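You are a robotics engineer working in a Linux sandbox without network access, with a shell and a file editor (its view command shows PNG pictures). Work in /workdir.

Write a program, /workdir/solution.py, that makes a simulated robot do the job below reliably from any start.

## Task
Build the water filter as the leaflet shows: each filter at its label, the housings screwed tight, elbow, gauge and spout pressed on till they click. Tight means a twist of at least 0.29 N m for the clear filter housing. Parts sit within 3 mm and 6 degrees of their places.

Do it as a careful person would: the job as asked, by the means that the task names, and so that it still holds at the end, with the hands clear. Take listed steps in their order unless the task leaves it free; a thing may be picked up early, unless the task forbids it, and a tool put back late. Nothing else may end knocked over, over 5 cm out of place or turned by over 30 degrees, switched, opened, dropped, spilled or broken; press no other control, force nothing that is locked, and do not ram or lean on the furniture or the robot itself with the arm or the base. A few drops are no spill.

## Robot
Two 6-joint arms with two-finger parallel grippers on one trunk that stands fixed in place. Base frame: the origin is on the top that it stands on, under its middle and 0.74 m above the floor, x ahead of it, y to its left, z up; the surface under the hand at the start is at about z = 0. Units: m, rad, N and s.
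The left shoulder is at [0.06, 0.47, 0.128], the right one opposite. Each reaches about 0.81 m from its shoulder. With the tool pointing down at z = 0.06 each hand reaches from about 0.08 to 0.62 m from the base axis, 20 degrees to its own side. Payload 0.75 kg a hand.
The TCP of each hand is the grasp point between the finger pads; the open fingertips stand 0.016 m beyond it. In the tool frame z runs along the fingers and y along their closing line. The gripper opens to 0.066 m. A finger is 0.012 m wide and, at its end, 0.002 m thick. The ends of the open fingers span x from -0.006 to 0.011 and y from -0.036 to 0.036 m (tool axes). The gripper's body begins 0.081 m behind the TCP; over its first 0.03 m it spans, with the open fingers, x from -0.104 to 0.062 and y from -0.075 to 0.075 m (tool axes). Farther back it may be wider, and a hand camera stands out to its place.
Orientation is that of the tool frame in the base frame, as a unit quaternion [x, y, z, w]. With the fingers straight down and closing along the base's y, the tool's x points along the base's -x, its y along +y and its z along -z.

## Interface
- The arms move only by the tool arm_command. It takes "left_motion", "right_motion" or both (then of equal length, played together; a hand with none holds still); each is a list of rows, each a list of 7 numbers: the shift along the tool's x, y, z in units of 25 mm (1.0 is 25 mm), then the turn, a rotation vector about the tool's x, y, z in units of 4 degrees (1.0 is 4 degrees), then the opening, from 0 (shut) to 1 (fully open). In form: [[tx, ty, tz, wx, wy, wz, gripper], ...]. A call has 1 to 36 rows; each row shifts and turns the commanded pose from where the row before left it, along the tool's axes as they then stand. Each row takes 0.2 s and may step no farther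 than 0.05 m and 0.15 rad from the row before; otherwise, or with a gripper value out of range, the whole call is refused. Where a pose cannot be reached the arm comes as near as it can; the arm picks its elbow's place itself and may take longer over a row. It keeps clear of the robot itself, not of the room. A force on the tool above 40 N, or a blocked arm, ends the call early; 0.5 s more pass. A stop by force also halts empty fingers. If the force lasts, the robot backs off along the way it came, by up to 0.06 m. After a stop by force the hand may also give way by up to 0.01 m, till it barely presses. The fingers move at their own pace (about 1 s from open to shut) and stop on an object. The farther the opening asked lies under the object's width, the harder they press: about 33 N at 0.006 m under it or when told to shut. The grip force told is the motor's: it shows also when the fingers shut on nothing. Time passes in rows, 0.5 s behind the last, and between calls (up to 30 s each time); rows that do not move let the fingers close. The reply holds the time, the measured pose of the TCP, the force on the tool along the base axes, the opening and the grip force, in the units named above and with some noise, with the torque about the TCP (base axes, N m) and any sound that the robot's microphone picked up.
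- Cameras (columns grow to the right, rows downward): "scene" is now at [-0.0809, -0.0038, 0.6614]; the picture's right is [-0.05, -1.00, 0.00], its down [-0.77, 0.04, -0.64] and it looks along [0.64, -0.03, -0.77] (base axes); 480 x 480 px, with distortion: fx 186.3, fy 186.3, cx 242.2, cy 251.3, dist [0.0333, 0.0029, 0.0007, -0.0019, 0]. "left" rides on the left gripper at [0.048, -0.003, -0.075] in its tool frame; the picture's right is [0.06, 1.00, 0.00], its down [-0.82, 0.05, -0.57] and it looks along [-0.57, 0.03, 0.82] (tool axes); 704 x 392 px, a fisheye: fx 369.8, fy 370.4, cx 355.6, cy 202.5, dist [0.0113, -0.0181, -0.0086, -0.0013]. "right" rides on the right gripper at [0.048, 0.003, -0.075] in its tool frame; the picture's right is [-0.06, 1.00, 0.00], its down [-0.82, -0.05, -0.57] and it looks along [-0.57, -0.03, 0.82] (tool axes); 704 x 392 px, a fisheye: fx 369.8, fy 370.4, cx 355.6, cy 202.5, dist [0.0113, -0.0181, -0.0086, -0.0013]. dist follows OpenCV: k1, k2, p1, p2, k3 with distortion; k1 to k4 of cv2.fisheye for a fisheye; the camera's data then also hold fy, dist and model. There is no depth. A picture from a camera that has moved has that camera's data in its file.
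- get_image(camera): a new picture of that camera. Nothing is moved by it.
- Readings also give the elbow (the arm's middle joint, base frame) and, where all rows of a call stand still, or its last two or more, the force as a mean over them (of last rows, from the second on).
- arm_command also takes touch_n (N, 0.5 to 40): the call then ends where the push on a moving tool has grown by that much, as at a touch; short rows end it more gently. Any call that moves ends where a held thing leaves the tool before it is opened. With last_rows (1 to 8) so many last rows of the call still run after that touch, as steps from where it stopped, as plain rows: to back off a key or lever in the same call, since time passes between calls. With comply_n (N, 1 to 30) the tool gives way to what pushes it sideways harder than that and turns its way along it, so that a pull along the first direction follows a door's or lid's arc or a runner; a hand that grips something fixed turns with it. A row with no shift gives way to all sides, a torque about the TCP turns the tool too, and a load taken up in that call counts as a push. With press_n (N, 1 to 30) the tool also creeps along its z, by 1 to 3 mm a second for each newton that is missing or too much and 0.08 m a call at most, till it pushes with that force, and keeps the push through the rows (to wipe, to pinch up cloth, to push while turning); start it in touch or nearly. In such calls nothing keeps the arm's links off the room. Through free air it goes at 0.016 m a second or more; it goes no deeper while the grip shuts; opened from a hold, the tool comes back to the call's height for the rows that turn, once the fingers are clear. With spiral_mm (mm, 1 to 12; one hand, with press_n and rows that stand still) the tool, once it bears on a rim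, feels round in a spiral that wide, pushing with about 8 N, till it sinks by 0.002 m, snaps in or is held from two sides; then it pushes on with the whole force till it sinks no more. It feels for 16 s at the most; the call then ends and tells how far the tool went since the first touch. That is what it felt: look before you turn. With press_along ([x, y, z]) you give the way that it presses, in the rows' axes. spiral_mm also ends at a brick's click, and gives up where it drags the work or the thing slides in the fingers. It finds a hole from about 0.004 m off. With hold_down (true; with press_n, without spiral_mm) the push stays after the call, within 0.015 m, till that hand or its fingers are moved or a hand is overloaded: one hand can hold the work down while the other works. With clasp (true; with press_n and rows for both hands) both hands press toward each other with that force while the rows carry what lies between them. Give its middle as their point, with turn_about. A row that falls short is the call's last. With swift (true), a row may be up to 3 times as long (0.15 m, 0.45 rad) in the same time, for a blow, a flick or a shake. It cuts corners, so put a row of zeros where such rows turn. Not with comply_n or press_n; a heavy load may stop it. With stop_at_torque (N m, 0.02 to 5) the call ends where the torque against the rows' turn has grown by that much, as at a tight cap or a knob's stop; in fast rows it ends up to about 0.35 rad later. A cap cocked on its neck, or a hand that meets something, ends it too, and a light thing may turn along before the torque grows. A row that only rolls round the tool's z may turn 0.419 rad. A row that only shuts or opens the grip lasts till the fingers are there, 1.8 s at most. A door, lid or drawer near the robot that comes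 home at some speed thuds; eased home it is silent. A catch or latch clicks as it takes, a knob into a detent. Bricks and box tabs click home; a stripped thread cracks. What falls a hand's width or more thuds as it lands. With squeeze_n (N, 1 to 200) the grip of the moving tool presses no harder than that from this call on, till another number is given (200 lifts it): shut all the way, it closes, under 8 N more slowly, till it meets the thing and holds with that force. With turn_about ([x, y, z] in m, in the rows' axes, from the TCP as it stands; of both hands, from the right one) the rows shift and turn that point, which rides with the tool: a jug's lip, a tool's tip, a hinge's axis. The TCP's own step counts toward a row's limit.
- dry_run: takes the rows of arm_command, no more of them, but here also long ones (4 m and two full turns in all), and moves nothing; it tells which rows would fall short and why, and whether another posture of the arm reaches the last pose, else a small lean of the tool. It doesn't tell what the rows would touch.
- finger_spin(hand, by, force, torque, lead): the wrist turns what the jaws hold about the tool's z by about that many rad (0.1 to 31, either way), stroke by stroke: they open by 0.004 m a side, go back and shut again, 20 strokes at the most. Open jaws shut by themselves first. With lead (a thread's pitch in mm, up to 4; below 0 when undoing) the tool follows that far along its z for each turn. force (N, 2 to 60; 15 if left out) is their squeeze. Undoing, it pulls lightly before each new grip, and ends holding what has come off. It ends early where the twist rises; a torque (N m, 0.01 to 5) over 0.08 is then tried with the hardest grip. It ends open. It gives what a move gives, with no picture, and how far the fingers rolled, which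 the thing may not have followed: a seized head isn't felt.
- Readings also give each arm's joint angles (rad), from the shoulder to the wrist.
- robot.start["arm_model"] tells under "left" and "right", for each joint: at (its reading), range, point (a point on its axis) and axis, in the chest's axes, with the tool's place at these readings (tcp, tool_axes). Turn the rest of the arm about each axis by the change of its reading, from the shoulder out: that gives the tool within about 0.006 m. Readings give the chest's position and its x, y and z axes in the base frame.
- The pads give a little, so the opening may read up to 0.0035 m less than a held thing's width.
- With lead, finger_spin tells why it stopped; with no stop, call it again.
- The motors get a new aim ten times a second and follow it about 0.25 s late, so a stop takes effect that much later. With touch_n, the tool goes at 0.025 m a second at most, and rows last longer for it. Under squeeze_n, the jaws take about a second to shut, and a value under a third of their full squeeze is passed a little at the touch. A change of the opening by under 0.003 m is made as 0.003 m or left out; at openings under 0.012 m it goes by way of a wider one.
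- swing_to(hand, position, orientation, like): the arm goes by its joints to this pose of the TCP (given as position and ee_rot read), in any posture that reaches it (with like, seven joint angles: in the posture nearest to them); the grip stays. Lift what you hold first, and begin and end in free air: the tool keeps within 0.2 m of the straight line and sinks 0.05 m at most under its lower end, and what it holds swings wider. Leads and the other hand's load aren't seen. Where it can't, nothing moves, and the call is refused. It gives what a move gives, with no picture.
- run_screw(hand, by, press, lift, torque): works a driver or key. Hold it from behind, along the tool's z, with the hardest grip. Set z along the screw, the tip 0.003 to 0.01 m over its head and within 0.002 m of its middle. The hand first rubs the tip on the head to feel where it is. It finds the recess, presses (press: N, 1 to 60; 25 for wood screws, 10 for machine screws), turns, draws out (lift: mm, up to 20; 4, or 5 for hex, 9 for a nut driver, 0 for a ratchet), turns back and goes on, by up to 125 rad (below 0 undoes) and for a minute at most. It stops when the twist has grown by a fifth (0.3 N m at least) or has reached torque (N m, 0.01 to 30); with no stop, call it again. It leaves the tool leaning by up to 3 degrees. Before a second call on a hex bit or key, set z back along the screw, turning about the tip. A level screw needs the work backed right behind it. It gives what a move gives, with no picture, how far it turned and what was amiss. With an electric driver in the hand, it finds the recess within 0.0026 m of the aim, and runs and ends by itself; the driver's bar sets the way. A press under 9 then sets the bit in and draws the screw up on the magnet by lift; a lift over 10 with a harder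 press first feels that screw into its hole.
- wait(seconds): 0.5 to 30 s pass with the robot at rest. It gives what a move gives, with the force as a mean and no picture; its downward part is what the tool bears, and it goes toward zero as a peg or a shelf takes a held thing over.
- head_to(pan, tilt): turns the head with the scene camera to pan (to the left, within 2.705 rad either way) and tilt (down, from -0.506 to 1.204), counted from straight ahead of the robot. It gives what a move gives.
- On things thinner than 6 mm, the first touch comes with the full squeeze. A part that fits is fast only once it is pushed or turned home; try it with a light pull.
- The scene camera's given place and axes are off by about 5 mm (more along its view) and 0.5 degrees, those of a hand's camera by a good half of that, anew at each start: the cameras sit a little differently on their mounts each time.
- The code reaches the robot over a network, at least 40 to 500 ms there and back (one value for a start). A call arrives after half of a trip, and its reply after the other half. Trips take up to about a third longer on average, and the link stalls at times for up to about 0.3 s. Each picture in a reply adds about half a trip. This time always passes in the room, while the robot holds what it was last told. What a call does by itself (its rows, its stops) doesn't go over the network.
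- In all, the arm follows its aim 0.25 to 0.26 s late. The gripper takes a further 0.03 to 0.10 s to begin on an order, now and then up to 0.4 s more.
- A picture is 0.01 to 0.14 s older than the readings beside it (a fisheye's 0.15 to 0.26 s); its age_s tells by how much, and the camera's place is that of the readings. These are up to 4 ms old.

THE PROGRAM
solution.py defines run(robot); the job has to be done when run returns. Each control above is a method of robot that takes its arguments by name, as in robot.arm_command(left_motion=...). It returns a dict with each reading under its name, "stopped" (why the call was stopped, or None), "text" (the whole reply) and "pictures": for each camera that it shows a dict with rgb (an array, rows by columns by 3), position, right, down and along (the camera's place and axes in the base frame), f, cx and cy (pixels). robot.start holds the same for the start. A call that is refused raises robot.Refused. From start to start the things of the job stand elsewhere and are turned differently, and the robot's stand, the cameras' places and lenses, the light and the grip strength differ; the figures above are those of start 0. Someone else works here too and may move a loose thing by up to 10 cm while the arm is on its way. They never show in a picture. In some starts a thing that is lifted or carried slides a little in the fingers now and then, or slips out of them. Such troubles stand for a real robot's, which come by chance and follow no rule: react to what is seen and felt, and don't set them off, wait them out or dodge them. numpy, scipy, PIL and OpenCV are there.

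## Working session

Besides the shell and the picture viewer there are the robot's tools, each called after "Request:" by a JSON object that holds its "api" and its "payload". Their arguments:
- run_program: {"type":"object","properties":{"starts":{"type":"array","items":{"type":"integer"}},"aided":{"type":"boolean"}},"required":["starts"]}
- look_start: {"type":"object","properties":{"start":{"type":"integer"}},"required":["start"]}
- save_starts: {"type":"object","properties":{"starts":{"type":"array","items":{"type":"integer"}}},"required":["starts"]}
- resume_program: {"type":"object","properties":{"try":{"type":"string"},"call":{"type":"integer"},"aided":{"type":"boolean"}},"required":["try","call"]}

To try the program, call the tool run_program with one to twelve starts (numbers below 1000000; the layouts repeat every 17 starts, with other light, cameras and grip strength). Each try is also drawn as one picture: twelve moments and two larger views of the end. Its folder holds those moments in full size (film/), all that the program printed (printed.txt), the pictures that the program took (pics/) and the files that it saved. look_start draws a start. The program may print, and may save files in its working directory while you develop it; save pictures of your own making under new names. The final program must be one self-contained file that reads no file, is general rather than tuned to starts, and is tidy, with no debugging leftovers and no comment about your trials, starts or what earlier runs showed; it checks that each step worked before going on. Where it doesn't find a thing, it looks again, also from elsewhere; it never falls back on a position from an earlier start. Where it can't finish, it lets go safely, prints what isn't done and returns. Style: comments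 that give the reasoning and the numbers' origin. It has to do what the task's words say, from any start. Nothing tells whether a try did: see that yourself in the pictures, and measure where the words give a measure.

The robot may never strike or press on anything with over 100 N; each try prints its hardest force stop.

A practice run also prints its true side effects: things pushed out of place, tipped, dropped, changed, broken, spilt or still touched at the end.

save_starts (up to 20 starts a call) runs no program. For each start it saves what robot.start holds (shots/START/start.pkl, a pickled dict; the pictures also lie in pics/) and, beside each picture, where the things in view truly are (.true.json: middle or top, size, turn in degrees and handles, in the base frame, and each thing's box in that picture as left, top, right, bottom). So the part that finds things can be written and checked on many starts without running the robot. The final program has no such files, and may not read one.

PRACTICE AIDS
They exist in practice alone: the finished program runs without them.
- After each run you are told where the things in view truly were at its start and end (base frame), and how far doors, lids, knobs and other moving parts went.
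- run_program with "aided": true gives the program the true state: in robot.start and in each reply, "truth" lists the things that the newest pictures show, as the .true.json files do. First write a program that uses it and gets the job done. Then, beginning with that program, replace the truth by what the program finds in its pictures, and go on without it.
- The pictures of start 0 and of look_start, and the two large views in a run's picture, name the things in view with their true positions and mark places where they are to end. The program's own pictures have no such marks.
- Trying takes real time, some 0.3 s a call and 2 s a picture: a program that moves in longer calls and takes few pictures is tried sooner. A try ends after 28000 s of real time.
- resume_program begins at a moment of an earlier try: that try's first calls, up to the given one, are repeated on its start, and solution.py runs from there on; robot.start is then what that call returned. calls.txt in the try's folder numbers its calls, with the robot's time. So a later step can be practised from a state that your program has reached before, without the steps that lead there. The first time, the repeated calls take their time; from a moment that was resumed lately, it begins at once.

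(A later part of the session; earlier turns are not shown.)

```bash
cd /workdir; ls; wc -l src/*.py; cat src/50_lookout.py
```

```text
__pycache__
build.sh
dev
mkexp.sh
pics
runs
shots
solution.py
src
src_old
start0
summ.py
    95 src/10_geom.py
   306 src/20_shapes.py
   253 src/25_vision.py
   313 src/30_arm.py
   166 src/40_room.py
   396 src/50_lookout.py
   317 src/55_hands.py
   228 src/60_job.py
  2074 total
# ------------------------------------------------------------------ finding things

# How large an arm's errors are likely to be (see Arm), from the robot's description.
LIKELY_ERRORS = np.array([20, 15, 15, 50, 40, 15, 8, 8, 3, 7, 7, 7, 4, 4, 4, 6, 6, 3]) / 1000
# Views of the base that between them move every joint: the point looked at along the base (m),
# span (m), elevation, azimuth from the shoulder's direction, and the camera's roll (degrees).
CALIBRATION_VIEWS = [(0, 0.30, 68, 0, 0), (0, 0.19, 78, 0, 120), (0.05, 0.18, 32, 50, 0),
                     (0, 0.18, 20, 0, 0), (-0.05, 0.18, 32, -50, 0), (0, 0.17, 78, 0, -120)]
# The base's sockets look alike: one may be taken for its neighbour, and the row for its reverse.
MIX_UPS = (shift(np.array([[0], [-0.09], [0.09]])) @ turn("z", [0, np.pi])).reshape(-1, 4, 4)
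GLANCES = [(0.3, 0.9), (-0.3, 0.9), (0, 1.1), (0, 0.7)]    # the head's pan and tilt, for another look
LEFT_OVER = spread(3, 2, 0.4, 0.6)                     # of the arms' errors, after the calibration


def span_of(half, step):
    return np.linspace(-half, half, 2 * int(round(half / step)) + 1)


def by_colour(colours):
    """The indices of the white, the black and the orange one among three colours."""
    logs = np.log(colours)
    orange = np.argmax(logs[:, 0] - logs[:, 2])
    black, white = [k for k in np.argsort(logs.sum(1)) if k != orange]
    return white, black, orange


class Lookout(Room):
    """Finds the things, and keeps track of them."""

    def __init__(self, robot):
        super().__init__(robot)
        self.base, self.leaflet = Thing("base", BASE), Thing("leaflet", LEAFLET)
        self.trays = [Thing("left tray", LEFT_TRAY), Thing("right tray", RIGHT_TRAY)]
        self.rings, self.filters, self.housings = (
            [Thing(name, kind) for _ in SOCKETS]
            for name, kind in (("ring", RING), ("filter", FILTER), ("housing", HOUSING)))
        self.fittings = [Thing("elbow", ELBOW), Thing("gauge", GAUGE), Thing("spout", SPOUT)]
        self.things = [self.base, self.leaflet, *self.trays, *self.rings, *self.filters,
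                       *self.housings, *self.fittings]
        self.mounted = set()                           # what has been put on the base
        self.astray = set()                            # what isn't where it was last seen
        self.labels = None                             # the colours of the base's labels
        self.glances = itertools.cycle(GLANCES)

    def look(self, arm):
        picture = self.link.call("get_image", camera=arm.side)["pictures"][arm.side]
        tool = arm.tool_at(arm.unchain(camera_pose(picture) @ inverse(arm.mount)))
        view = View(picture, tool @ arm.eye(),
                    [apply(tool, finger(side, arm.reading("finger_gap"))) for side in (1, -1)])
        view.screens = self.other(arm).solids()
        return view

    def best_fit(self, thing, guesses, loose, views, reaches, expected=()):
        """Fit from each guess, leave the thing at the best result and give that Fit. If poses are
        expected (the likeliest first), a result needs the more evidence the farther it is from them."""
        best = -np.inf
        for guess in guesses:
            thing.pose = guess
            prior = nearest(expected, guess, loose)
            result = fit([(thing, prior, loose)], views, self.things, reaches)
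            merit = result.evidence - 4 * np.log1p(norm(difference(thing.pose, prior) / loose) ** 2 / 6)
            merit -= 2 * any(prior is pose for pose in expected[1:])
            if thing.kind is SPOUT:                    # its neck's streaks show better than its outline
                seen = [off_stem(SPOUT, thing.pose, view) for view in map(View.at, views, result.cameras)]
                merit += 120 * len(views) * score(STREAKS, thing.pose[None], seen, MM)[0]
            if merit > best:
                best, chosen = merit, (result, thing.pose)
        result, thing.pose = chosen
        return result

    # ---- the large things, and the arms' errors

    def overview(self):
        """Base, trays and leaflet, to about a centimetre, from the scene camera."""
        for arm in self.arms:
            self.park(arm)
        picture = self.link.call("get_image", camera="scene")["pictures"]["scene"]
        views = [View(picture, camera_pose(picture))]
        spots = shift(*lattice(np.arange(0.1, 0.6, 0.006), span_of(0.4, 0.006)).T)
        sockets = best_poses(BASE.core, spots, views, 6 * MM, 20)
        choices = {self.base: (sockets[:, None] @ turn("z", span_of(np.pi, 0.09))).reshape(-1, 4, 4)}
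        for thing, x, y in zip([*self.trays, self.leaflet], (0.35, 0.35, 0.6), (0.35, -0.35, 0)):
            grid = lattice(x + span_of(0.15, 0.01), y + span_of(0.2, 0.01), span_of(0.35, 0.07))
            choices[thing] = shift(*grid.T[:2]) @ turn("z", grid[:, 2])
        for thing, poses in choices.items():
            guesses = best_poses(thing.kind.edges, poses, views, 8 * MM, 3)
            if thing is self.base:
                guesses = (guesses[:, None] @ MIX_UPS).reshape(-1, 4, 4)
            share = self.best_fit(thing, guesses, spread(10, 0.01, 0.01, 3), views, (3, 2)).share
            SEEN("overview", thing, share)  #DEV
            if share < 0.3:
                thing.pose, (pan, tilt) = None, next(self.glances)
                self.link.call("head_to", pan=pan, tilt=tilt)
                raise Trouble(f"the {thing.name} isn't in sight")
        self.unseen = [box((-125, 125), (-105, 105), (0, TALLEST), tray.pose) for tray in self.trays]

    def calibrate(self):
        """Find both arms' errors from views of the base, whose shape is known."""
        sightings, colours, first = [], [], self.base.pose
        for arm, outward in zip(self.arms, (1, -1)):
            bearing = np.arctan2(*(self.base.place - arm.shoulder)[1::-1]) / DEG
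            seen = 0
            for along, span, elevation, azimuth, roll in CALIBRATION_VIEWS:
                marks = apply(self.base.pose, [(along, 0, PIN * MM)])
                if self.face(arm, marks, span, elevation, bearing - outward * azimuth,
                             outward * roll, self.base):
                    view, guess = self.look(arm), self.base.pose
                    share, _, covariance, _ = self.find_base(view, (0.11, 0.04, 0.025)[min(seen, 2)])
                    SEEN("calibration", self.base, share)  #DEV
                    if share > 0.45:
                        seen += 1
                        covariance += np.diag(spread(0.3, 0.3, 0.08, 0.08) ** 2)   # the arm's play
                        sightings.append((arm, arm.q, inverse(view.pose) @ self.base.pose,
                                          np.linalg.cholesky(inverse(covariance)).T))
                        labels = apply(self.base.pose, np.c_[LABELS, [PLATE] * 3] * MM)
                        colours.append(self.colours_at(labels, view))
                        self.explain(sightings, first)
                    else:
                        self.base.pose = guess
            if seen < 5:
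                raise Trouble(f"the {arm.side} hand's camera didn't find the base")
            self.park(arm)
        self.labels = np.nanmedian(colours, 0)
        for thing in (*self.trays, self.leaflet):      # the scene camera misplaced these alike
            thing.pose = shift(*(self.base.pose - first)[:3, 3]) @ thing.pose
        SEEN("calibrated", self.base)  #DEV
        LOG("labels", self.labels.round().tolist())  #DEV

    def find_base(self, view, half, yaw=0.09):
        steps = span_of(half, 0.004)
        poses = nudge(self.base.pose, lattice(steps, steps, [0], [0], [0], span_of(yaw, 0.03)))
        guesses = distinct(best_poses(BASE.edges, poses, [view], 4 * MM, 600), half / 4, 5)
        self.best_fit(self.base, [self.base.pose, *guesses], spread(10, 10, 3, 3), [view], (14, 10, 6))
        return self.best_fit(self.base, [self.base.pose], spread(10, 10, 3, 3), [view], (4, 3))

    def explain(self, sightings, first):
        """Set the arms' errors and the base's place so that all sightings agree."""
        likely = np.r_[LIKELY_ERRORS, LIKELY_ERRORS, 0.015, 0.015, 0.03]

        def misfit(values):
            self.arms[0].errors, self.arms[1].errors, (x, y, yaw) = np.split(values * likely, [18, 36])
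            self.base.pose = nudge(first, [x, y, 0, 0, 0, yaw])
            misses = [values]
            for arm, q, base, weight in sightings:
                misses.append(weight @ difference(arm.tool_at(q) @ arm.eye() @ base, self.base.pose))
            return np.concatenate(misses)

        values = np.zeros(len(likely))
        for _ in range(3):
            misses = misfit(values)
            slopes = np.transpose([misfit(step) - misses for step in values + 1e-4 * np.eye(39)]) / 1e-4
            values = values - np.linalg.lstsq(slopes, misses, rcond=None)[0]
        worst = np.abs(misfit(values)).max()
        LOG("  misfit %.1f" % worst, norm(misfit(values)[39:].reshape(-1, 6)).round(1))  #DEV
        if worst > 10:
            misfit(0 * values)
            raise Trouble("the views of the base disagree; it may have been moved")

    def colours_at(self, points, view):
        """NaN for points that are hidden."""
        pixels = view.project(points)[None]
        screens = view.screens + [solid for thing in self.things for solid in thing.solids()]
        shown = (sample(view.clear, pixels)[0] > 0) & in_sight(points, view.pose[:3, 3], screens)
        return np.where(shown[:, None], sample(view.colour, pixels)[0], np.nan)

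    # ---- the parts

    def views_round(self, place, turned):
        """Three steep views of a place, so that nothing stays hidden behind a neighbour."""
        arm = self.free_arm(place)
        self.park(self.other(arm))
        bearing = np.arctan2(*(place - arm.shoulder)[1::-1]) / DEG
        return [self.look(arm) for azimuth in np.sign(arm.shoulder[1]) * np.array([95, 0, -95])
                if self.face(arm, [[*place[:2], 0.03]], 0.32, 68, bearing + azimuth + turned)]

    def masked(self, views, thing):
        """The views, less what the tall parts in front of a thing hide."""
        return [view.without(skin([solid]) for other in self.filters + self.housings
                             if other is not thing for solid in other.solids(opaque=True))
                for view in views]

    def candidates(self, thing, views, place, half, or_fallen):
        """The few poses round a place, where no other part is known to be, that look most like it."""
        kind = thing.kind
        heights = [FLOOR / 2 * MM] + [RAILS * MM] * (kind is RING)
        spots = lattice(place[0] + span_of(half, 0.004), place[1] + span_of(half, 0.004), heights)
        spots[distance(spots, self.base.solids()) < 0, 2] = PLATE * MM
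        for other in self.things:
            if other is not thing and other.pose is not None and other not in self.trays:
                spots = spots[norm(spots[:, :2] - other.place[:2]) > 0.028]
        poses = best_poses(kind.core, shift(*spots.T), views, 3 * MM, 400)
        poses = poses if kind.round else (poses[:, None] @ AROUND).reshape(-1, 4, 4)
        chosen = distinct(best_poses(kind.edges, poses, views, 3 * MM, 600), 0.015, 7)
        if or_fallen and len(kind.fallen):
            edges = kind.core if kind is GAUGE else kind.edges         # its dial's marks face aside
            poses = shift(*spots[::2].T)[:, None, None] @ turn("z", span_of(np.pi, 0.13))[:, None] @ kind.fallen
            poses = best_poses(edges, poses.reshape(-1, 4, 4), views, 3 * MM, 600)
            chosen += [home_in(edges, pose, views, spread(3, 1.5, 0.7, 3), (3, 2, 1.5))
                       for pose in distinct(poses, 0.015, 7)]
        return chosen

    def search(self, thing, views, place, half, or_fallen):
        """Look for a part round a place. Gives whether it's found, and then moves the cameras
        so that they agree on it."""
        kind, last, masked = thing.kind, thing.pose, self.masked(views, thing)
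        poses = self.candidates(thing, masked, place, half, or_fallen or thing.misses)
        height, lean = (4, 6) if thing.misses else (1, kind.lean)      # it may have fallen onto an edge
        by_seat = thing.misses and norm(self.seat(*thing.home)[:2, 3] - place[:2]) < 0.06
        if by_seat:
            poses += list(best_poses(kind.edges, self.rests(thing), masked, 3 * MM, 3))
        results = []
        for pose in poses:
            thing.pose, standing = pose, lean_of(pose) < 45 * DEG
            if standing:
                thing.pose = home_in(kind.core, pose, masked, spread(2, height, lean, 0), (2.5, 1.5))
            if standing and not kind.round:
                thing.pose = home_in(kind.edges, best_turn(kind, thing.pose, masked), masked,
                                     spread(1, 1, lean / 2, 4), (2.5, 1.5))
            share, _, _, cameras = fit([(thing, thing.pose, spread(3, 2, lean, 4))], views,
                                       self.things, (4, 3, 2))
            contrast = score(kind.edges, thing.pose[None], map(View.at, masked, cameras), 1.5 * MM)[0]
            if by_seat and self.on_seat(thing):        # light parts hardly stand out from the base
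                contrast = max(contrast, share - 0.15)
            if kind is not RING and (abs(lean_of(thing.pose) - lean_of(pose)) > 7 * DEG
                                     or thing.place[2] < pose[2, 3] - 10 * MM):
                contrast /= 2                          # it would hardly rest like that
            if len(thing.misses) > 1 and norm(thing.place - thing.misses[-1]) < 0.02:
                contrast /= 2                          # the last search's find didn't bear a close look
            results.append((share * contrast, thing.pose, cameras))
        merit, thing.pose, cameras = max(results, key=lambda result: result[0])
        SEEN("search", thing, merit)  #DEV
        if merit < 0.25:                               # a part gives 0.3 or more, clutter about 0.15
            thing.pose = last
            return False
        views[:] = map(View.at, views, cameras)
        return True

    def free_arm(self, place):
        return min(self.arms, key=lambda arm: norm(arm.shoulder - place) + bool(arm.held))

    def find(self, lot, place, or_place):
        """Find these parts round a place. Those not seen are sought more widely from other sides,
        and then round the other place, standing or lying. Gives the views."""
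        seen = []
        for middle, turned, half, last in ((place, 0, 0.14, False), (place, 35, 0.2, False),
                                           (or_place, -35, 0.26, True)):
            views = self.views_round(middle, turned)
            lot = [thing for thing in lot if not (views and self.search(thing, views, middle, half, last))]
            seen += views
            if not lot:
                return seen
        raise Trouble(f"the {lot[0].name} wasn't found")

    def find_again(self, thing):
        """Find a thing that has been moved, or has fallen: where it was first missed, or picked up."""
        arm = self.free_arm(thing.place)
        if thing is not self.base:
            thing.misses.append(thing.place)
            self.find([thing], thing.misses[0], thing.misses[0] if thing.stood is None else thing.stood[:3, 3])
            self.mounted.discard(thing)
            if self.on_seat(thing):
                self.mounted.add(thing)
        elif self.face(arm, [thing.place + PIN * MM * UP], 0.33, 68, subject=thing):
            old = thing.pose
            share = self.find_base(self.look(arm), 0.11, 0.3).share
            new, thing.pose = thing.pose, old
            SEEN("again", thing, share)  #DEV
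            if share > 0.45:
                self.move_base(on_table(new))

    def survey(self):
        """Find every part, tall ones first, and put the filters in the order of the labels."""
        for thing in self.things[4:]:
            thing.pose = None
        left, right = (tray.place for tray in self.trays)
        views = self.find(self.filters + self.fittings[::-1], right, right)
        colours = [self.filter_colour(thing, views) for thing in self.filters]
        order = dict(zip(by_colour(self.labels), by_colour(colours)))
        self.filters = [self.filters[order[socket]] for socket in range(len(SOCKETS))]
        LOG("colours", np.round(colours).tolist(), order)  #DEV
        self.find(self.housings + self.rings, left, left)
        self.unseen = []

    def filter_colour(self, thing, views):
        """The colour of its wall, where that faces a camera."""
        colours = []
        for view in views:
            toward = view.pose[:2, 3] - thing.place[:2]
            if norm(toward) > 0.05:
                points = thing.place + lattice(*unit(toward)[:, None] * 19, range(30, 90, 10)) * MM
                colours += list(self.colours_at(points, view))
        if np.isnan(colours).all():
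            raise Trouble("a filter's colour doesn't show")
        return np.nanmedian(colours, 0)

    # ---- close looks

    def register(self, views):
        """Put the base where the first view that shows it has it, and the others in line with that.
        One that doesn't show it keeps its arm's errors, so it is used only where it is needed."""
        old, seen, expected = self.base.pose, {}, 0
        for view in views:
            edges = visible_edges(self.base, view, self.things)
            expected += len(edges)
            if len(edges) > 20:
                guesses = old, home_in(edges, on_table(old), [view], LEFT_OVER, (3, 1.5))
                share = self.best_fit(self.base, guesses, LEFT_OVER, [view], (7, 4, 3), [on_table(old)]).share
                SEEN("    register %d" % len(edges), self.base, share)  #DEV
                if share > 0.45:
                    seen[view] = self.base.pose
                self.base.pose = old
        if not seen and expected > 50:
            self.astray.add(self.base)
            raise Trouble("the base isn't where it was")
        self.move_base(next(iter(seen.values()), old))
        return [view.at(self.base.pose @ inverse(seen.get(view, self.base.pose)) @ view.pose)
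                for view in (seen if len(seen) > 1 else views)]

    def move_base(self, pose):
        for thing in self.mounted - {arm.held for arm in self.arms}:
            thing.pose = pose @ self.on_base(thing)
        self.base.pose = pose

    def seat(self, spot, height):
        return self.base.pose @ shift(*np.r_[spot, height] * MM)

    def on_base(self, thing):
        return inverse(self.base.pose) @ thing.pose

    def over_base(self, thing):
        return distance(np.r_[thing.place[:2], PLATE * MM], self.base.solids()) < 5 * MM

    def on_seat(self, thing):
        """Roughly; a ring need only lie round its pin."""
        off = (thing.place - self.seat(*thing.home)[:3, 3]) / (2.3 if thing.kind is RING else 1)
        return norm(off[:2]) < 6 * MM and off[2] < 12 * MM

    def rests(self, thing):
        return self.seat(*thing.home) @ thing.kind.rests

    def inspect(self, thing, views, loose, or_at):
        """Measure a part within about loose of where it is thought to be, or of one of these other
        poses. Over the base, that is measured along with it, so that the arms' errors drop out.
        Gives whether the part was made out."""
        over_base = self.over_base(thing)
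        if over_base:
            views = self.register(views)
        share, prior = self.match(thing, views, loose, np.reshape(or_at, (-1, 4, 4)))
        if over_base and share > 0.3:
            old = self.base.pose
            share, _, _, cameras = fit([(thing, prior, loose), (self.base, on_table(old), LEFT_OVER)],
                                       views, self.things, (5, 3), LEFT_OVER)
            found, base, self.base.pose = thing.pose, self.base.pose, old
            self.move_base(base)
            thing.pose = found
            if thing.kind is SPOUT and len(views) > 1 and not self.neck_shows(thing, map(View.at, views, cameras)):
                share = 0
        SEEN("   inspect %d" % len(views), thing, share, self.base)  #DEV
        return share >= thing.kind.sure

    def neck_shows(self, spout, views):
        """Only its neck tells the spout's turn and height. Of its 54 samples, 32 or more lie on edges
        where it is in sight, and up to 20 where it is laid over clutter."""
        count = 0
        for view in views:
            edges = visible_edges(spout, view, self.things)
            edges = edges[edges[:, 1] < -5 * MM]
            if len(edges):
                *_, offset, found = find_edges(edges, spout.pose, view, 3)
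                count += (found & (np.abs(offset) < 1.2)).sum()
        LOG("    neck", count)  #DEV
        return count > 25

    def match(self, thing, views, loose, or_at):
        """Lay a part's outline on the pictures, from many starts, as a fit takes the nearest edges.
        Gives the share that matches, and the expected pose next to which it was found."""
        kind, edges, expected = thing.kind, thing.kind.edges, [thing.pose]
        if len(or_at):
            expected += distinct(best_poses(edges, or_at, views, 3 * MM, 200),
                                 np.ptp(edges[:, :3], axis=0).max() / 10, 4, edges[::9, :3])
        guesses = expected + [home_in(edges, pose, views, loose, (4, 2.5, 1.5)) for pose in expected]
        share = self.best_fit(thing, guesses, loose, views, (7, 4, 3), expected).share
        if share < kind.sure + 0.2:
            wide = np.maximum(2 * loose, spread(3, 3, 2, 4))
            guesses = [thing.pose, home_in(edges, expected[0], views, 1.25 * wide, (4, 2.5, 1.5)),
                       *nudge(thing.pose, SCATTER[:24] * wide)]
            share = self.best_fit(thing, guesses, loose, views, (12, 7, 4, 3), expected).share
        if not kind.round:                             # a fit finds its turn only from 4 degrees off
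            turns = span_of(15 if kind is SPOUT else 0 if self.holder(thing) else 30, 5) * DEG
            guesses = [best_turn(kind, thing.pose, views), *thing.pose @ turn("z", turns)]
            share = self.best_fit(thing, guesses, loose, views, (4, 3), expected).share
        if kind is SPOUT:                              # streaks on its shiny tube hold a fit 3 mm off
            for changes in np.split(SCATTER[:48] * spread(2, 1.5, 0.8, 3), 4):
                guesses = [thing.pose, *nudge(thing.pose, changes)]
                share = self.best_fit(thing, guesses, loose, views, (5, 3), expected).share
        return share, nearest(expected, thing.pose, loose)
```

```bash
cd /workdir; cat src/20_shapes.py
```

```text
# ------------------------------------------------------------------ shapes
# Sizes are given in mm; they were measured in close pictures of the parts and of the gripper.
# Each thing has its origin in the middle of its foot and z along its axis.

# How the inside of an edge differs from its outside, as weights on log(red, green, blue).
# Such ratios don't change with exposure or colour cast.
BLUE, RED, ANY = np.array([-1.0, 0, 1]), np.array([1.0, -1, 0]), np.zeros(3)
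LIGHT, DARK = np.ones(3) / 3, -np.ones(3) / 3


def edge(points, along, outward, fan, contrast, radius=0.0):
    """Samples of an edge, one a row. It is an outline where the line of sight grazes its
    rounding (radius) at a normal that lies within fan degrees of outward."""
    rows = np.zeros((len(points), 14))
    rows[:, 0:3], rows[:, 3:6], rows[:, 6:9] = np.array(points) * MM, along, outward
    rows[:, 9], rows[:, 10], rows[:, 11:] = radius * MM, np.cos(fan * DEG), contrast
    return rows


def rim(radius, z, face, contrast, count=24, rounding=0.0):
    """A top (face 1), bottom (-1) or painted (0) circle; a radius below 0 makes it a hole's."""
    angle = (np.arange(count) + 0.5) * 2 * np.pi / count
    radial = np.c_[np.cos(angle), np.sin(angle), 0 * angle]
    return edge(radial * (radius - rounding) + [0, 0, z - face * rounding], np.cross(UP, radial),
                unit(radial + face * UP), 45 if face else 90, contrast, rounding)


def tube(points, radius, contrast):
    along = unit(np.gradient(np.array(points, float), axis=0))
    return np.vstack([edge(points, side * along, 0, 180, contrast, radius) for side in (1, -1)])


def wall(radius, low, high, contrast, count=4):
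    return tube(np.linspace([0, 0, low], [0, 0, high], count), radius, contrast)


def border(corners, face, contrast, step, rounding=0.0):
    """The sides of a polygon whose corners run anticlockwise as seen from above."""
    sides = []
    for start, end in zip(np.array(corners, float), np.roll(corners, -1, 0)):
        outward = unit(np.cross(end - start, UP))
        points = np.linspace(start, end, int(norm(end - start) / step) + 2)[1:-1]
        sides.append(edge(points - rounding * (outward + face * UP), unit(end - start),
                          unit(outward + face * UP), 45 if face else 90, contrast, rounding))
    return np.vstack(sides)


def oblong(x, y, half_x, half_y, z):
    return [(x + i * half_x, y + j * half_y, z) for i, j in ((-1, -1), (1, -1), (1, 1), (-1, 1))]


def put(pose, rows):
    rows = rows.copy()
    rows[:, :9] = (rows[:, :9].reshape(-1, 3) @ pose[:3, :3].T).reshape(-1, 9)
    rows[:, :3] += pose[:3, 3]
    return rows


def box(x, y, z, pose=np.eye(4)):
    """A solid is a pose and (half sizes, radius of its upright corners)."""
    spans = np.array([x, y, z]) * MM
    return pose @ shift(*spans.mean(1)), np.r_[np.ptp(spans, axis=1) / 2, 0]


def rod(start, end, radius):
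    start, end = np.array(start) * MM, np.array(end) * MM
    x, y, z = unit(end - start)
    pose = shift(*(start + end) / 2) @ turn("z", np.arctan2(y, x)) @ turn("y", np.arccos(z))
    return pose, np.array([radius * MM, radius * MM, norm(end - start) / 2, radius * MM])


def post(radius, low, high, x=0.0, y=0.0):
    return rod((x, y, low), (x, y, high), radius)


def distance(points, solids, within=0.06):
    """Signed distance from each point to the nearest solid, cut off at within."""
    flat = np.ascontiguousarray(points.reshape(-1, 3).T)
    nearest = np.full(flat.shape[1], within)
    if solids and len(nearest):
        poses, sizes = (np.array(column) for column in zip(*solids))
        extent = (np.abs(poses[:, :3, :3]) @ sizes[:, :3, None])[..., 0] + within
        close = (poses[:, :3, 3] + extent > flat.min(1)) & (poses[:, :3, 3] - extent < flat.max(1))
        for pose, size in zip(inverse(poses[close.all(1)]), sizes[close.all(1)]):
            over = np.abs(pose[:3, :3] @ flat + pose[:3, 3:]) - size[:3, None]
            near = np.flatnonzero(over.max(0) < within)
            x, y, z = over[:, near]
            side = corner_distance(x + size[3], y + size[3]) - size[3]
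            nearest[near] = np.minimum(nearest[near], corner_distance(side, z))
    return nearest.reshape(points.shape[:-1])


def corner_distance(a, b):
    return np.hypot(np.maximum(a, 0), np.maximum(b, 0)) + np.minimum(np.maximum(a, b), 0)


def skin(solids, step=12 * MM):
    """Points on the surfaces of solids."""
    points = []
    for pose, size in solids:
        grid = lattice(*[np.linspace(-1, 1, int(2 * half / step) + 2) for half in size[:3]])
        grid = grid[np.abs(grid).max(1) == 1]
        if size[3]:
            grid[:, :2] *= (np.abs(grid[:, :2]).max(1) / (norm(grid[:, :2]) + 1e-9))[:, None]
        points.append(apply(pose, grid * size[:3]))
    return np.vstack(points)


OPEN = 0.066
TIP = 14.5 * MM                                        # where the fingers end, found by touch
PAD = np.array([2.5, 0, 11]) * MM                      # the middle of the pads' ends
TILTS = np.array([0, 15, 30, 45, 60])                  # a hand that leans back reaches farther
AZIMUTH_STEP = 15 * DEG
AROUND = turn("z", np.arange(24) * AZIMUTH_STEP)


def pinch(point, azimuth, tilt, sideways=0, pad=PAD):
    """The tool's pose with its pads at a point (mm), leaning back and sideways (degrees)."""
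    return (shift(*np.multiply(point, MM)) @ turn("z", azimuth * DEG) @ turn("x", sideways * DEG)
            @ turn("y", np.pi - tilt * DEG) @ shift(*-np.array(pad)))


# deep: how far the pads' ends reach past the point; floor: the lowest a fingertip may come.
Pinch = collections.namedtuple("Pinch", "point width azimuth sideways cost deep floor tilts",
                               defaults=(0, 0, 0, 0, -1.5, ()))


class Kind:
    """What a sort of thing looks like, what room it takes, and how it may be gripped.

    core: the edges that are the same however it is turned; rest: the others.
    opaque: the solids that hide things, if not all. lean: how far it may lean in its tray.
    pinches: each makes a grip with each tilt (or its own), and holds from these sides (indices of AROUND).
    play: how much wider than the thing the fingers come and go.
    sure: the share of its outline that shows in a close picture, at the least.
    rests: the poses in which it may come to rest on its seat; fallen: those in which it lies, toppled.
    """

    def __init__(self, core, rest, solids, pinches=(), tilts=TILTS, sides=range(24), play=20,
                 opaque=None, lean=0.5, sure=0.45, rests=np.eye(4), fallen=()):
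        self.edges = np.vstack(core + rest)
        self.core = self.edges[:sum(map(len, core))]
        self.round, self.lean, self.sure = not rest, lean, sure
        self.rests, self.fallen = np.reshape(rests, (-1, 4, 4)), np.reshape(fallen, (-1, 4, 4))
        self.solids, self.opaque = solids, solids if opaque is None else opaque
        self.height = self.edges[:, 2].max()
        if pinches:
            grips = [(p, tilt) for p in pinches for tilt in p.tilts or tilts]
            self.skin, self.sides = skin(solids), np.array(sides)
            self.grips = np.array([pinch(p.point, p.azimuth, tilt, p.sideways) @ shift(z=p.deep * MM)
                                   for p, tilt in grips])
            lowest = apply(self.grips, [[11 * MM, 0, TIP]])[:, 0, 2]
            self.grips[:, 2, 3] += np.maximum([p.floor * MM for p, _ in grips] - lowest, 0)
            self.widths = np.array([p.width * MM for p, _ in grips])
            self.gaps = np.minimum(self.widths + play * MM, OPEN)
            self.tilted = np.array([(tilt - tilts[0]) / 20 for _, tilt in grips])
            self.awkward = self.tilted + [p.cost for p, _ in grips]

    def fills(self, gap, grip):
        """Whether the fingers have closed on it; their ends may have caught a collar."""
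        return -3 * MM < gap - self.widths[grip[0]] < 5 * MM


def lying(radius, middle, axis, tilts):
    """A thing tipped about an axis by these angles (degrees), its middle radius over the ground (mm)."""
    return shift(z=radius * MM) @ turn(axis, np.multiply(tilts, DEG)) @ shift(z=-middle * MM)


PLATE, SOCKET, PIN, NIPPLE = 34, 52, 68, 48            # heights on the base, from the table
SOCKETS = [(-90, 0), (0, 0), (90, 0)]                  # its origin is under the middle socket
LABELS = [(-121, -49), (-31, -49), (59, -49)]          # the coloured squares
NIPPLES = [(-170, 18), (-170, -32), (170, 0)]          # IN, GAUGE, OUT


def stud(x, y, radius, top, count):
    return put(shift(x * MM, y * MM), np.vstack([
        rim(radius, top, 1, BLUE, count, 1.5), rim(radius, PLATE, -1, BLUE, count),
        wall(radius, PLATE + 6, top - 3, BLUE, 3)]))


BASE = Kind(
    [stud(0, 0, 23.2, SOCKET, 32)],
    [stud(x, y, 23.2, SOCKET, 32) for x, y in SOCKETS[::2]]
    + [stud(x, y, 5, NIPPLE, 10) for x, y in NIPPLES]
    + [border(oblong(x, y, 7.3, 7.3, PLATE), 0, DARK, 3.5) for x, y in LABELS]
    + [border(oblong(0, -12, 200, 55, z), face, BLUE, 9, 4) for z, face in ((PLATE, 1), (7.3, -1))],
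    [box((-200, 200), (-67, 43), (0, PLATE))]
    + [post(radius, PLATE, top, x, y) for x, y in SOCKETS for radius, top in ((23, SOCKET), (6, PIN))]
    + [post(5, PLATE, NIPPLE, x, y) for x, y in NIPPLES])

CORD = AROUND[::2, :3, 0] * 26.25 + [0, 0, 2]
# On its socket a ring may stick tilted (degrees), its low side off the wall and off the plate (mm).
STUCK = [shift((26 + out) * MM, 0, up * MM) @ turn("y", tilt * DEG) @ shift(-26 * MM)
         for tilt, out, up in lattice(range(0, 29, 7), range(0, 13, 4), range(0, 19, 6)) if tilt + up < 29]
RING = Kind(
    [rim(radius, z, face, DARK, 24, 1.9) for radius in (29, -23.7) for z, face in ((4, 1), (0, -1))],
    [], [post(28.5, 0, 4)], [Pinch((0, y, 2), 4.5, floor=-2.2) for y in (-26.25, 26.25)], play=11,
    opaque=[rod(a, b, 4) for a, b in zip(CORD, np.roll(CORD, 1, 0))], sure=0.6,
    rests=AROUND[:, None] @ STUCK @ inverse(AROUND)[:, None])

FILTER = Kind(
    [rim(19.3, 100, 1, LIGHT, 32, 2), rim(7, 98, 0, DARK, 16), wall(19, 8, 92, ANY, 10),
     rim(19.2, 0, -1, ANY, 24, 2), rim(19.2, 4, -1, ANY, 16), rim(19.2, 96, -1, ANY, 16)],
    [], [post(19, 0, 100)], [Pinch((0, 0, 68), 37, deep=5), Pinch((0, 0, 82), 37, cost=2)],
    fallen=lying(19, 50, "y", 90))

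THREAD, HOME = 47, 38                                  # a housing's foot on the thread, and on its ring
COLLAR = np.vstack([rim(28.7, 19, 1, BLUE, 32), wall(28.7, 3, 16, BLUE)])
HOUSING = Kind(
    [COLLAR, rim(28.7, 0, -1, BLUE, 40), wall(27.2, 35, 112, ANY, 8), rim(27.2, 122, 1, ANY, 24, 6)],
    [], [post(28.5, 0, 19), post(27, 19, 122)],
    [Pinch((-2.5, 0, 88), 54, deep=5), Pinch((-2.5, 0, 100), 54, cost=2)], opaque=[post(28.5, 0, 19)],
    rests=shift(z=np.linspace(0, THREAD - HOME, 3) * MM), fallen=lying(28, 60, "y", 91))

ELBOW_ARM = shift(z=27.7 * MM) @ turn("y", -np.pi / 2)
ELBOW = Kind(
    [rim(6.1, 36, 1, LIGHT, 12), rim(8.3, 33.5, 1, LIGHT, 12), wall(8.3, 22, 31, LIGHT, 4),
     rim(11.1, 19.2, 1, LIGHT, 16, 1), wall(11.1, 2, 17, ANY, 7), rim(11.1, 0, -1, ANY, 20)],
    [put(ELBOW_ARM, np.vstack([wall(7, 11, 22, LIGHT, 6), rim(7, 23.5, 1, LIGHT, 16), rim(3, 27.5, 0, DARK, 10),
                               rim(5.5, 27.5, 1, BLUE, 24), rim(5.5, 23.5, -1, BLUE, 24)]))],
    [post(11, 0, 19), post(8.3, 19, 33.5), rod((0, 0, 27.7), (-23, 0, 27.7), 7),
     rod((0, 0, 27.7), (-27, 0, 27.7), 5.5), post(6, 33, 36)],
    [Pinch((0, 0, 26), 16.5, azimuth, floor=24) for azimuth in (0, 180)]          # by its head
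    + [Pinch((-9.25, 0, 28), 35.5, azimuth, cost=0.5, floor=21.5) for azimuth in (90, 270)]
    + [Pinch((-15, 0, 27), 14, 0, sideways, 3) for sideways in (-20, 20)]         # by its arm
    + [Pinch((-9.5, -2.4 * k, 28), 36, 104 * k, cost=3, deep=2, tilts=(56, 66, 78)) for k in (1, -1)],
    tilts=TILTS[:-1], sides=[0],                       # the last are for it lying: its arm dips by 14 degrees
    fallen=lying(9, 18, "x", (-90, 90)) @ turn("z", [-14 * DEG, 14 * DEG]))

DIAL = [turn("z", (225 - 27 * k) * DEG) for k in range(11)]        # the needle rests on the first
GAUGE = Kind(
    [rim(18.2, 35.8, 0, LIGHT, 28), rim(1.9, 36, 0, DARK, 8), rim(20, 23, -1, ANY, 20),
     wall(11, 3, 18, ANY), rim(11, 0, -1, ANY, 12)],
    [put(DIAL[0], border(oblong(9, 0, 6, 0.5, 36), 0, RED, 1.6))]
    + [put(tick, border(oblong(15.5, 0, 1.5, 0.4, 35.5), 0, DARK, 2)) for tick in DIAL[1:]],
    [post(11, 0, 23), post(20, 23, 36)], [Pinch((0, 0, 27), 38.5, deep=7), Pinch((0, 0, 29), 38.5, cost=2)],
    fallen=lying(14, 18, "y", 69))

NECK = [(0, -35 + 34.7 * np.cos(a), 150 + 34.7 * np.sin(a)) for a in np.linspace(0, np.pi, 29)]
NECK += [(0, -70, z) for z in (146, 143, 140, 137)]
STREAKS = np.vstack([tube(NECK[4:], radius, ANY) for radius in (0.7, 2.1, 3.5)])    # it is shiny
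DROOP = 5.3 * DEG                                      # till it has clicked, it leans toward its neck
STEM = [post(11, 0, 41), post(8, 41, 44), post(4, 44, 150)]
SPOUT = Kind(
    [wall(11, 3, 38, ANY, 12), rim(11, 0.7, -1, ANY, 16), rim(11, 20.6, -1, DARK, 16),
     rim(11, 22.8, -1, LIGHT, 16), rim(11, 41.5, 0, ANY, 16), rim(8, 44.5, 0, ANY, 16),
     wall(4.5, 48, 146, ANY, 20)],
    [tube(NECK, 4.5, ANY), put(shift(y=-70 * MM), rim(4.5, 135, -1, ANY, 6))],
    STEM + [rod(a, b, 4) for a, b in zip(NECK[::4], NECK[4::4])],
    [Pinch((0, 0, z), 8, cost=cost) for z, cost in ((58, 0), (95, 1.5), (132, 2.5))],
    tilts=(55, 65, 75), sides=range(-13, 2),           # from the side, but not the neck's
    lean=3, sure=0.42, rests=turn("z", np.arange(0, 360, 3) * DEG)[:, None] @ turn("x", [0, DROOP]),
    fallen=lying(7, 100, "y", (-92, 92)))


def tray(half_x, half_y, height, rails=()):
    walls = [box((-half_x, half_x), (y - 2, y + 2), (0, height)) for y in (2 - half_y, half_y - 2)]
    walls += [box((x - 2, x + 2), (-half_y, half_y), (0, height)) for x in (2 - half_x, half_x - 2)]
    walls += [box((x - 3, x + 3), (-81, -15), (0, RAILS)) for x in rails]
    return Kind([], [border(oblong(0, 0, half_x, half_y, height / 2), 0, BLUE, 20)], walls)


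FLOOR, RAILS = 4, 12                                   # what parts rest on in a tray
LEFT_TRAY, RIGHT_TRAY = tray(140, 110, 13, (-100, -80, -10, 10, 80, 100)), tray(140, 100, 20)

# The leaflet leans back on an easel; its origin is under the middle of the easel.
LEAFLET = Kind(
    [], [border([(-96, -210, 2), (30, -210, 265), (30, 210, 265), (-96, 210, 2)], 0, LIGHT, 25)],
    [box((0, 150), (-215, 215), (0, 297), shift(-0.102) @ turn("y", 25.5 * DEG))])

# The gripper in the tool's frame: rail, camera, side box with its bracket, motor, wrist.
HAND = [box((-20, 21), (-76, 76), (-100, -74)), box((21, 64), (-12, 12), (-93, -72)),
        box((-112, -62), (-24, 24), (-141, -95)), box((-62, -40), (-14, 14), (-135, -110)),
        box((-40, 15), (-25, 25), (-140, -86)), post(42, -232, -140)]
# Sections of a finger: z, then its span in x, and in y counted from its pad outward.
FINGER = np.array([[14.5, -3, 8, 0, 2.5], [-10, -14, 17, 2, 13], [-42, -27, 29, 5, 25],
                   [-74, -21, 21, 5, 25]]) * MM


def finger(side, gap):
    """Points on the left (side 1) or right (-1) finger."""
    heights = np.array([14.5, 8, 0, -10, -21, -32, -42, -53, -64, -74]) * MM
    points = []
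    for z in heights:
        x0, x1, y0, y1 = [np.interp(-z, -FINGER[:, 0], column) for column in FINGER.T[1:]]
        across = np.linspace(x0, x1, int((x1 - x0) / (14 * MM)) + 2)
        points.append(lattice(across, side * (gap / 2 + np.array([y0, y1])), [z]))
    return np.vstack(points)


class Thing:
    def __init__(self, name, kind, pose=None):
        self.name, self.kind, self.pose = name, kind, pose
        self.stood = None                              # where it was picked up
        self.misses = []                               # where it has been missed since then
        self.home = None                               # where it comes to rest on the base: spot, height

    @property
    def place(self):
        return self.pose[:3, 3]

    def solids(self, opaque=False):
        solids = self.kind.opaque if opaque else self.kind.solids
        return [] if self.pose is None else [(self.pose @ pose, size) for pose, size in solids]
```

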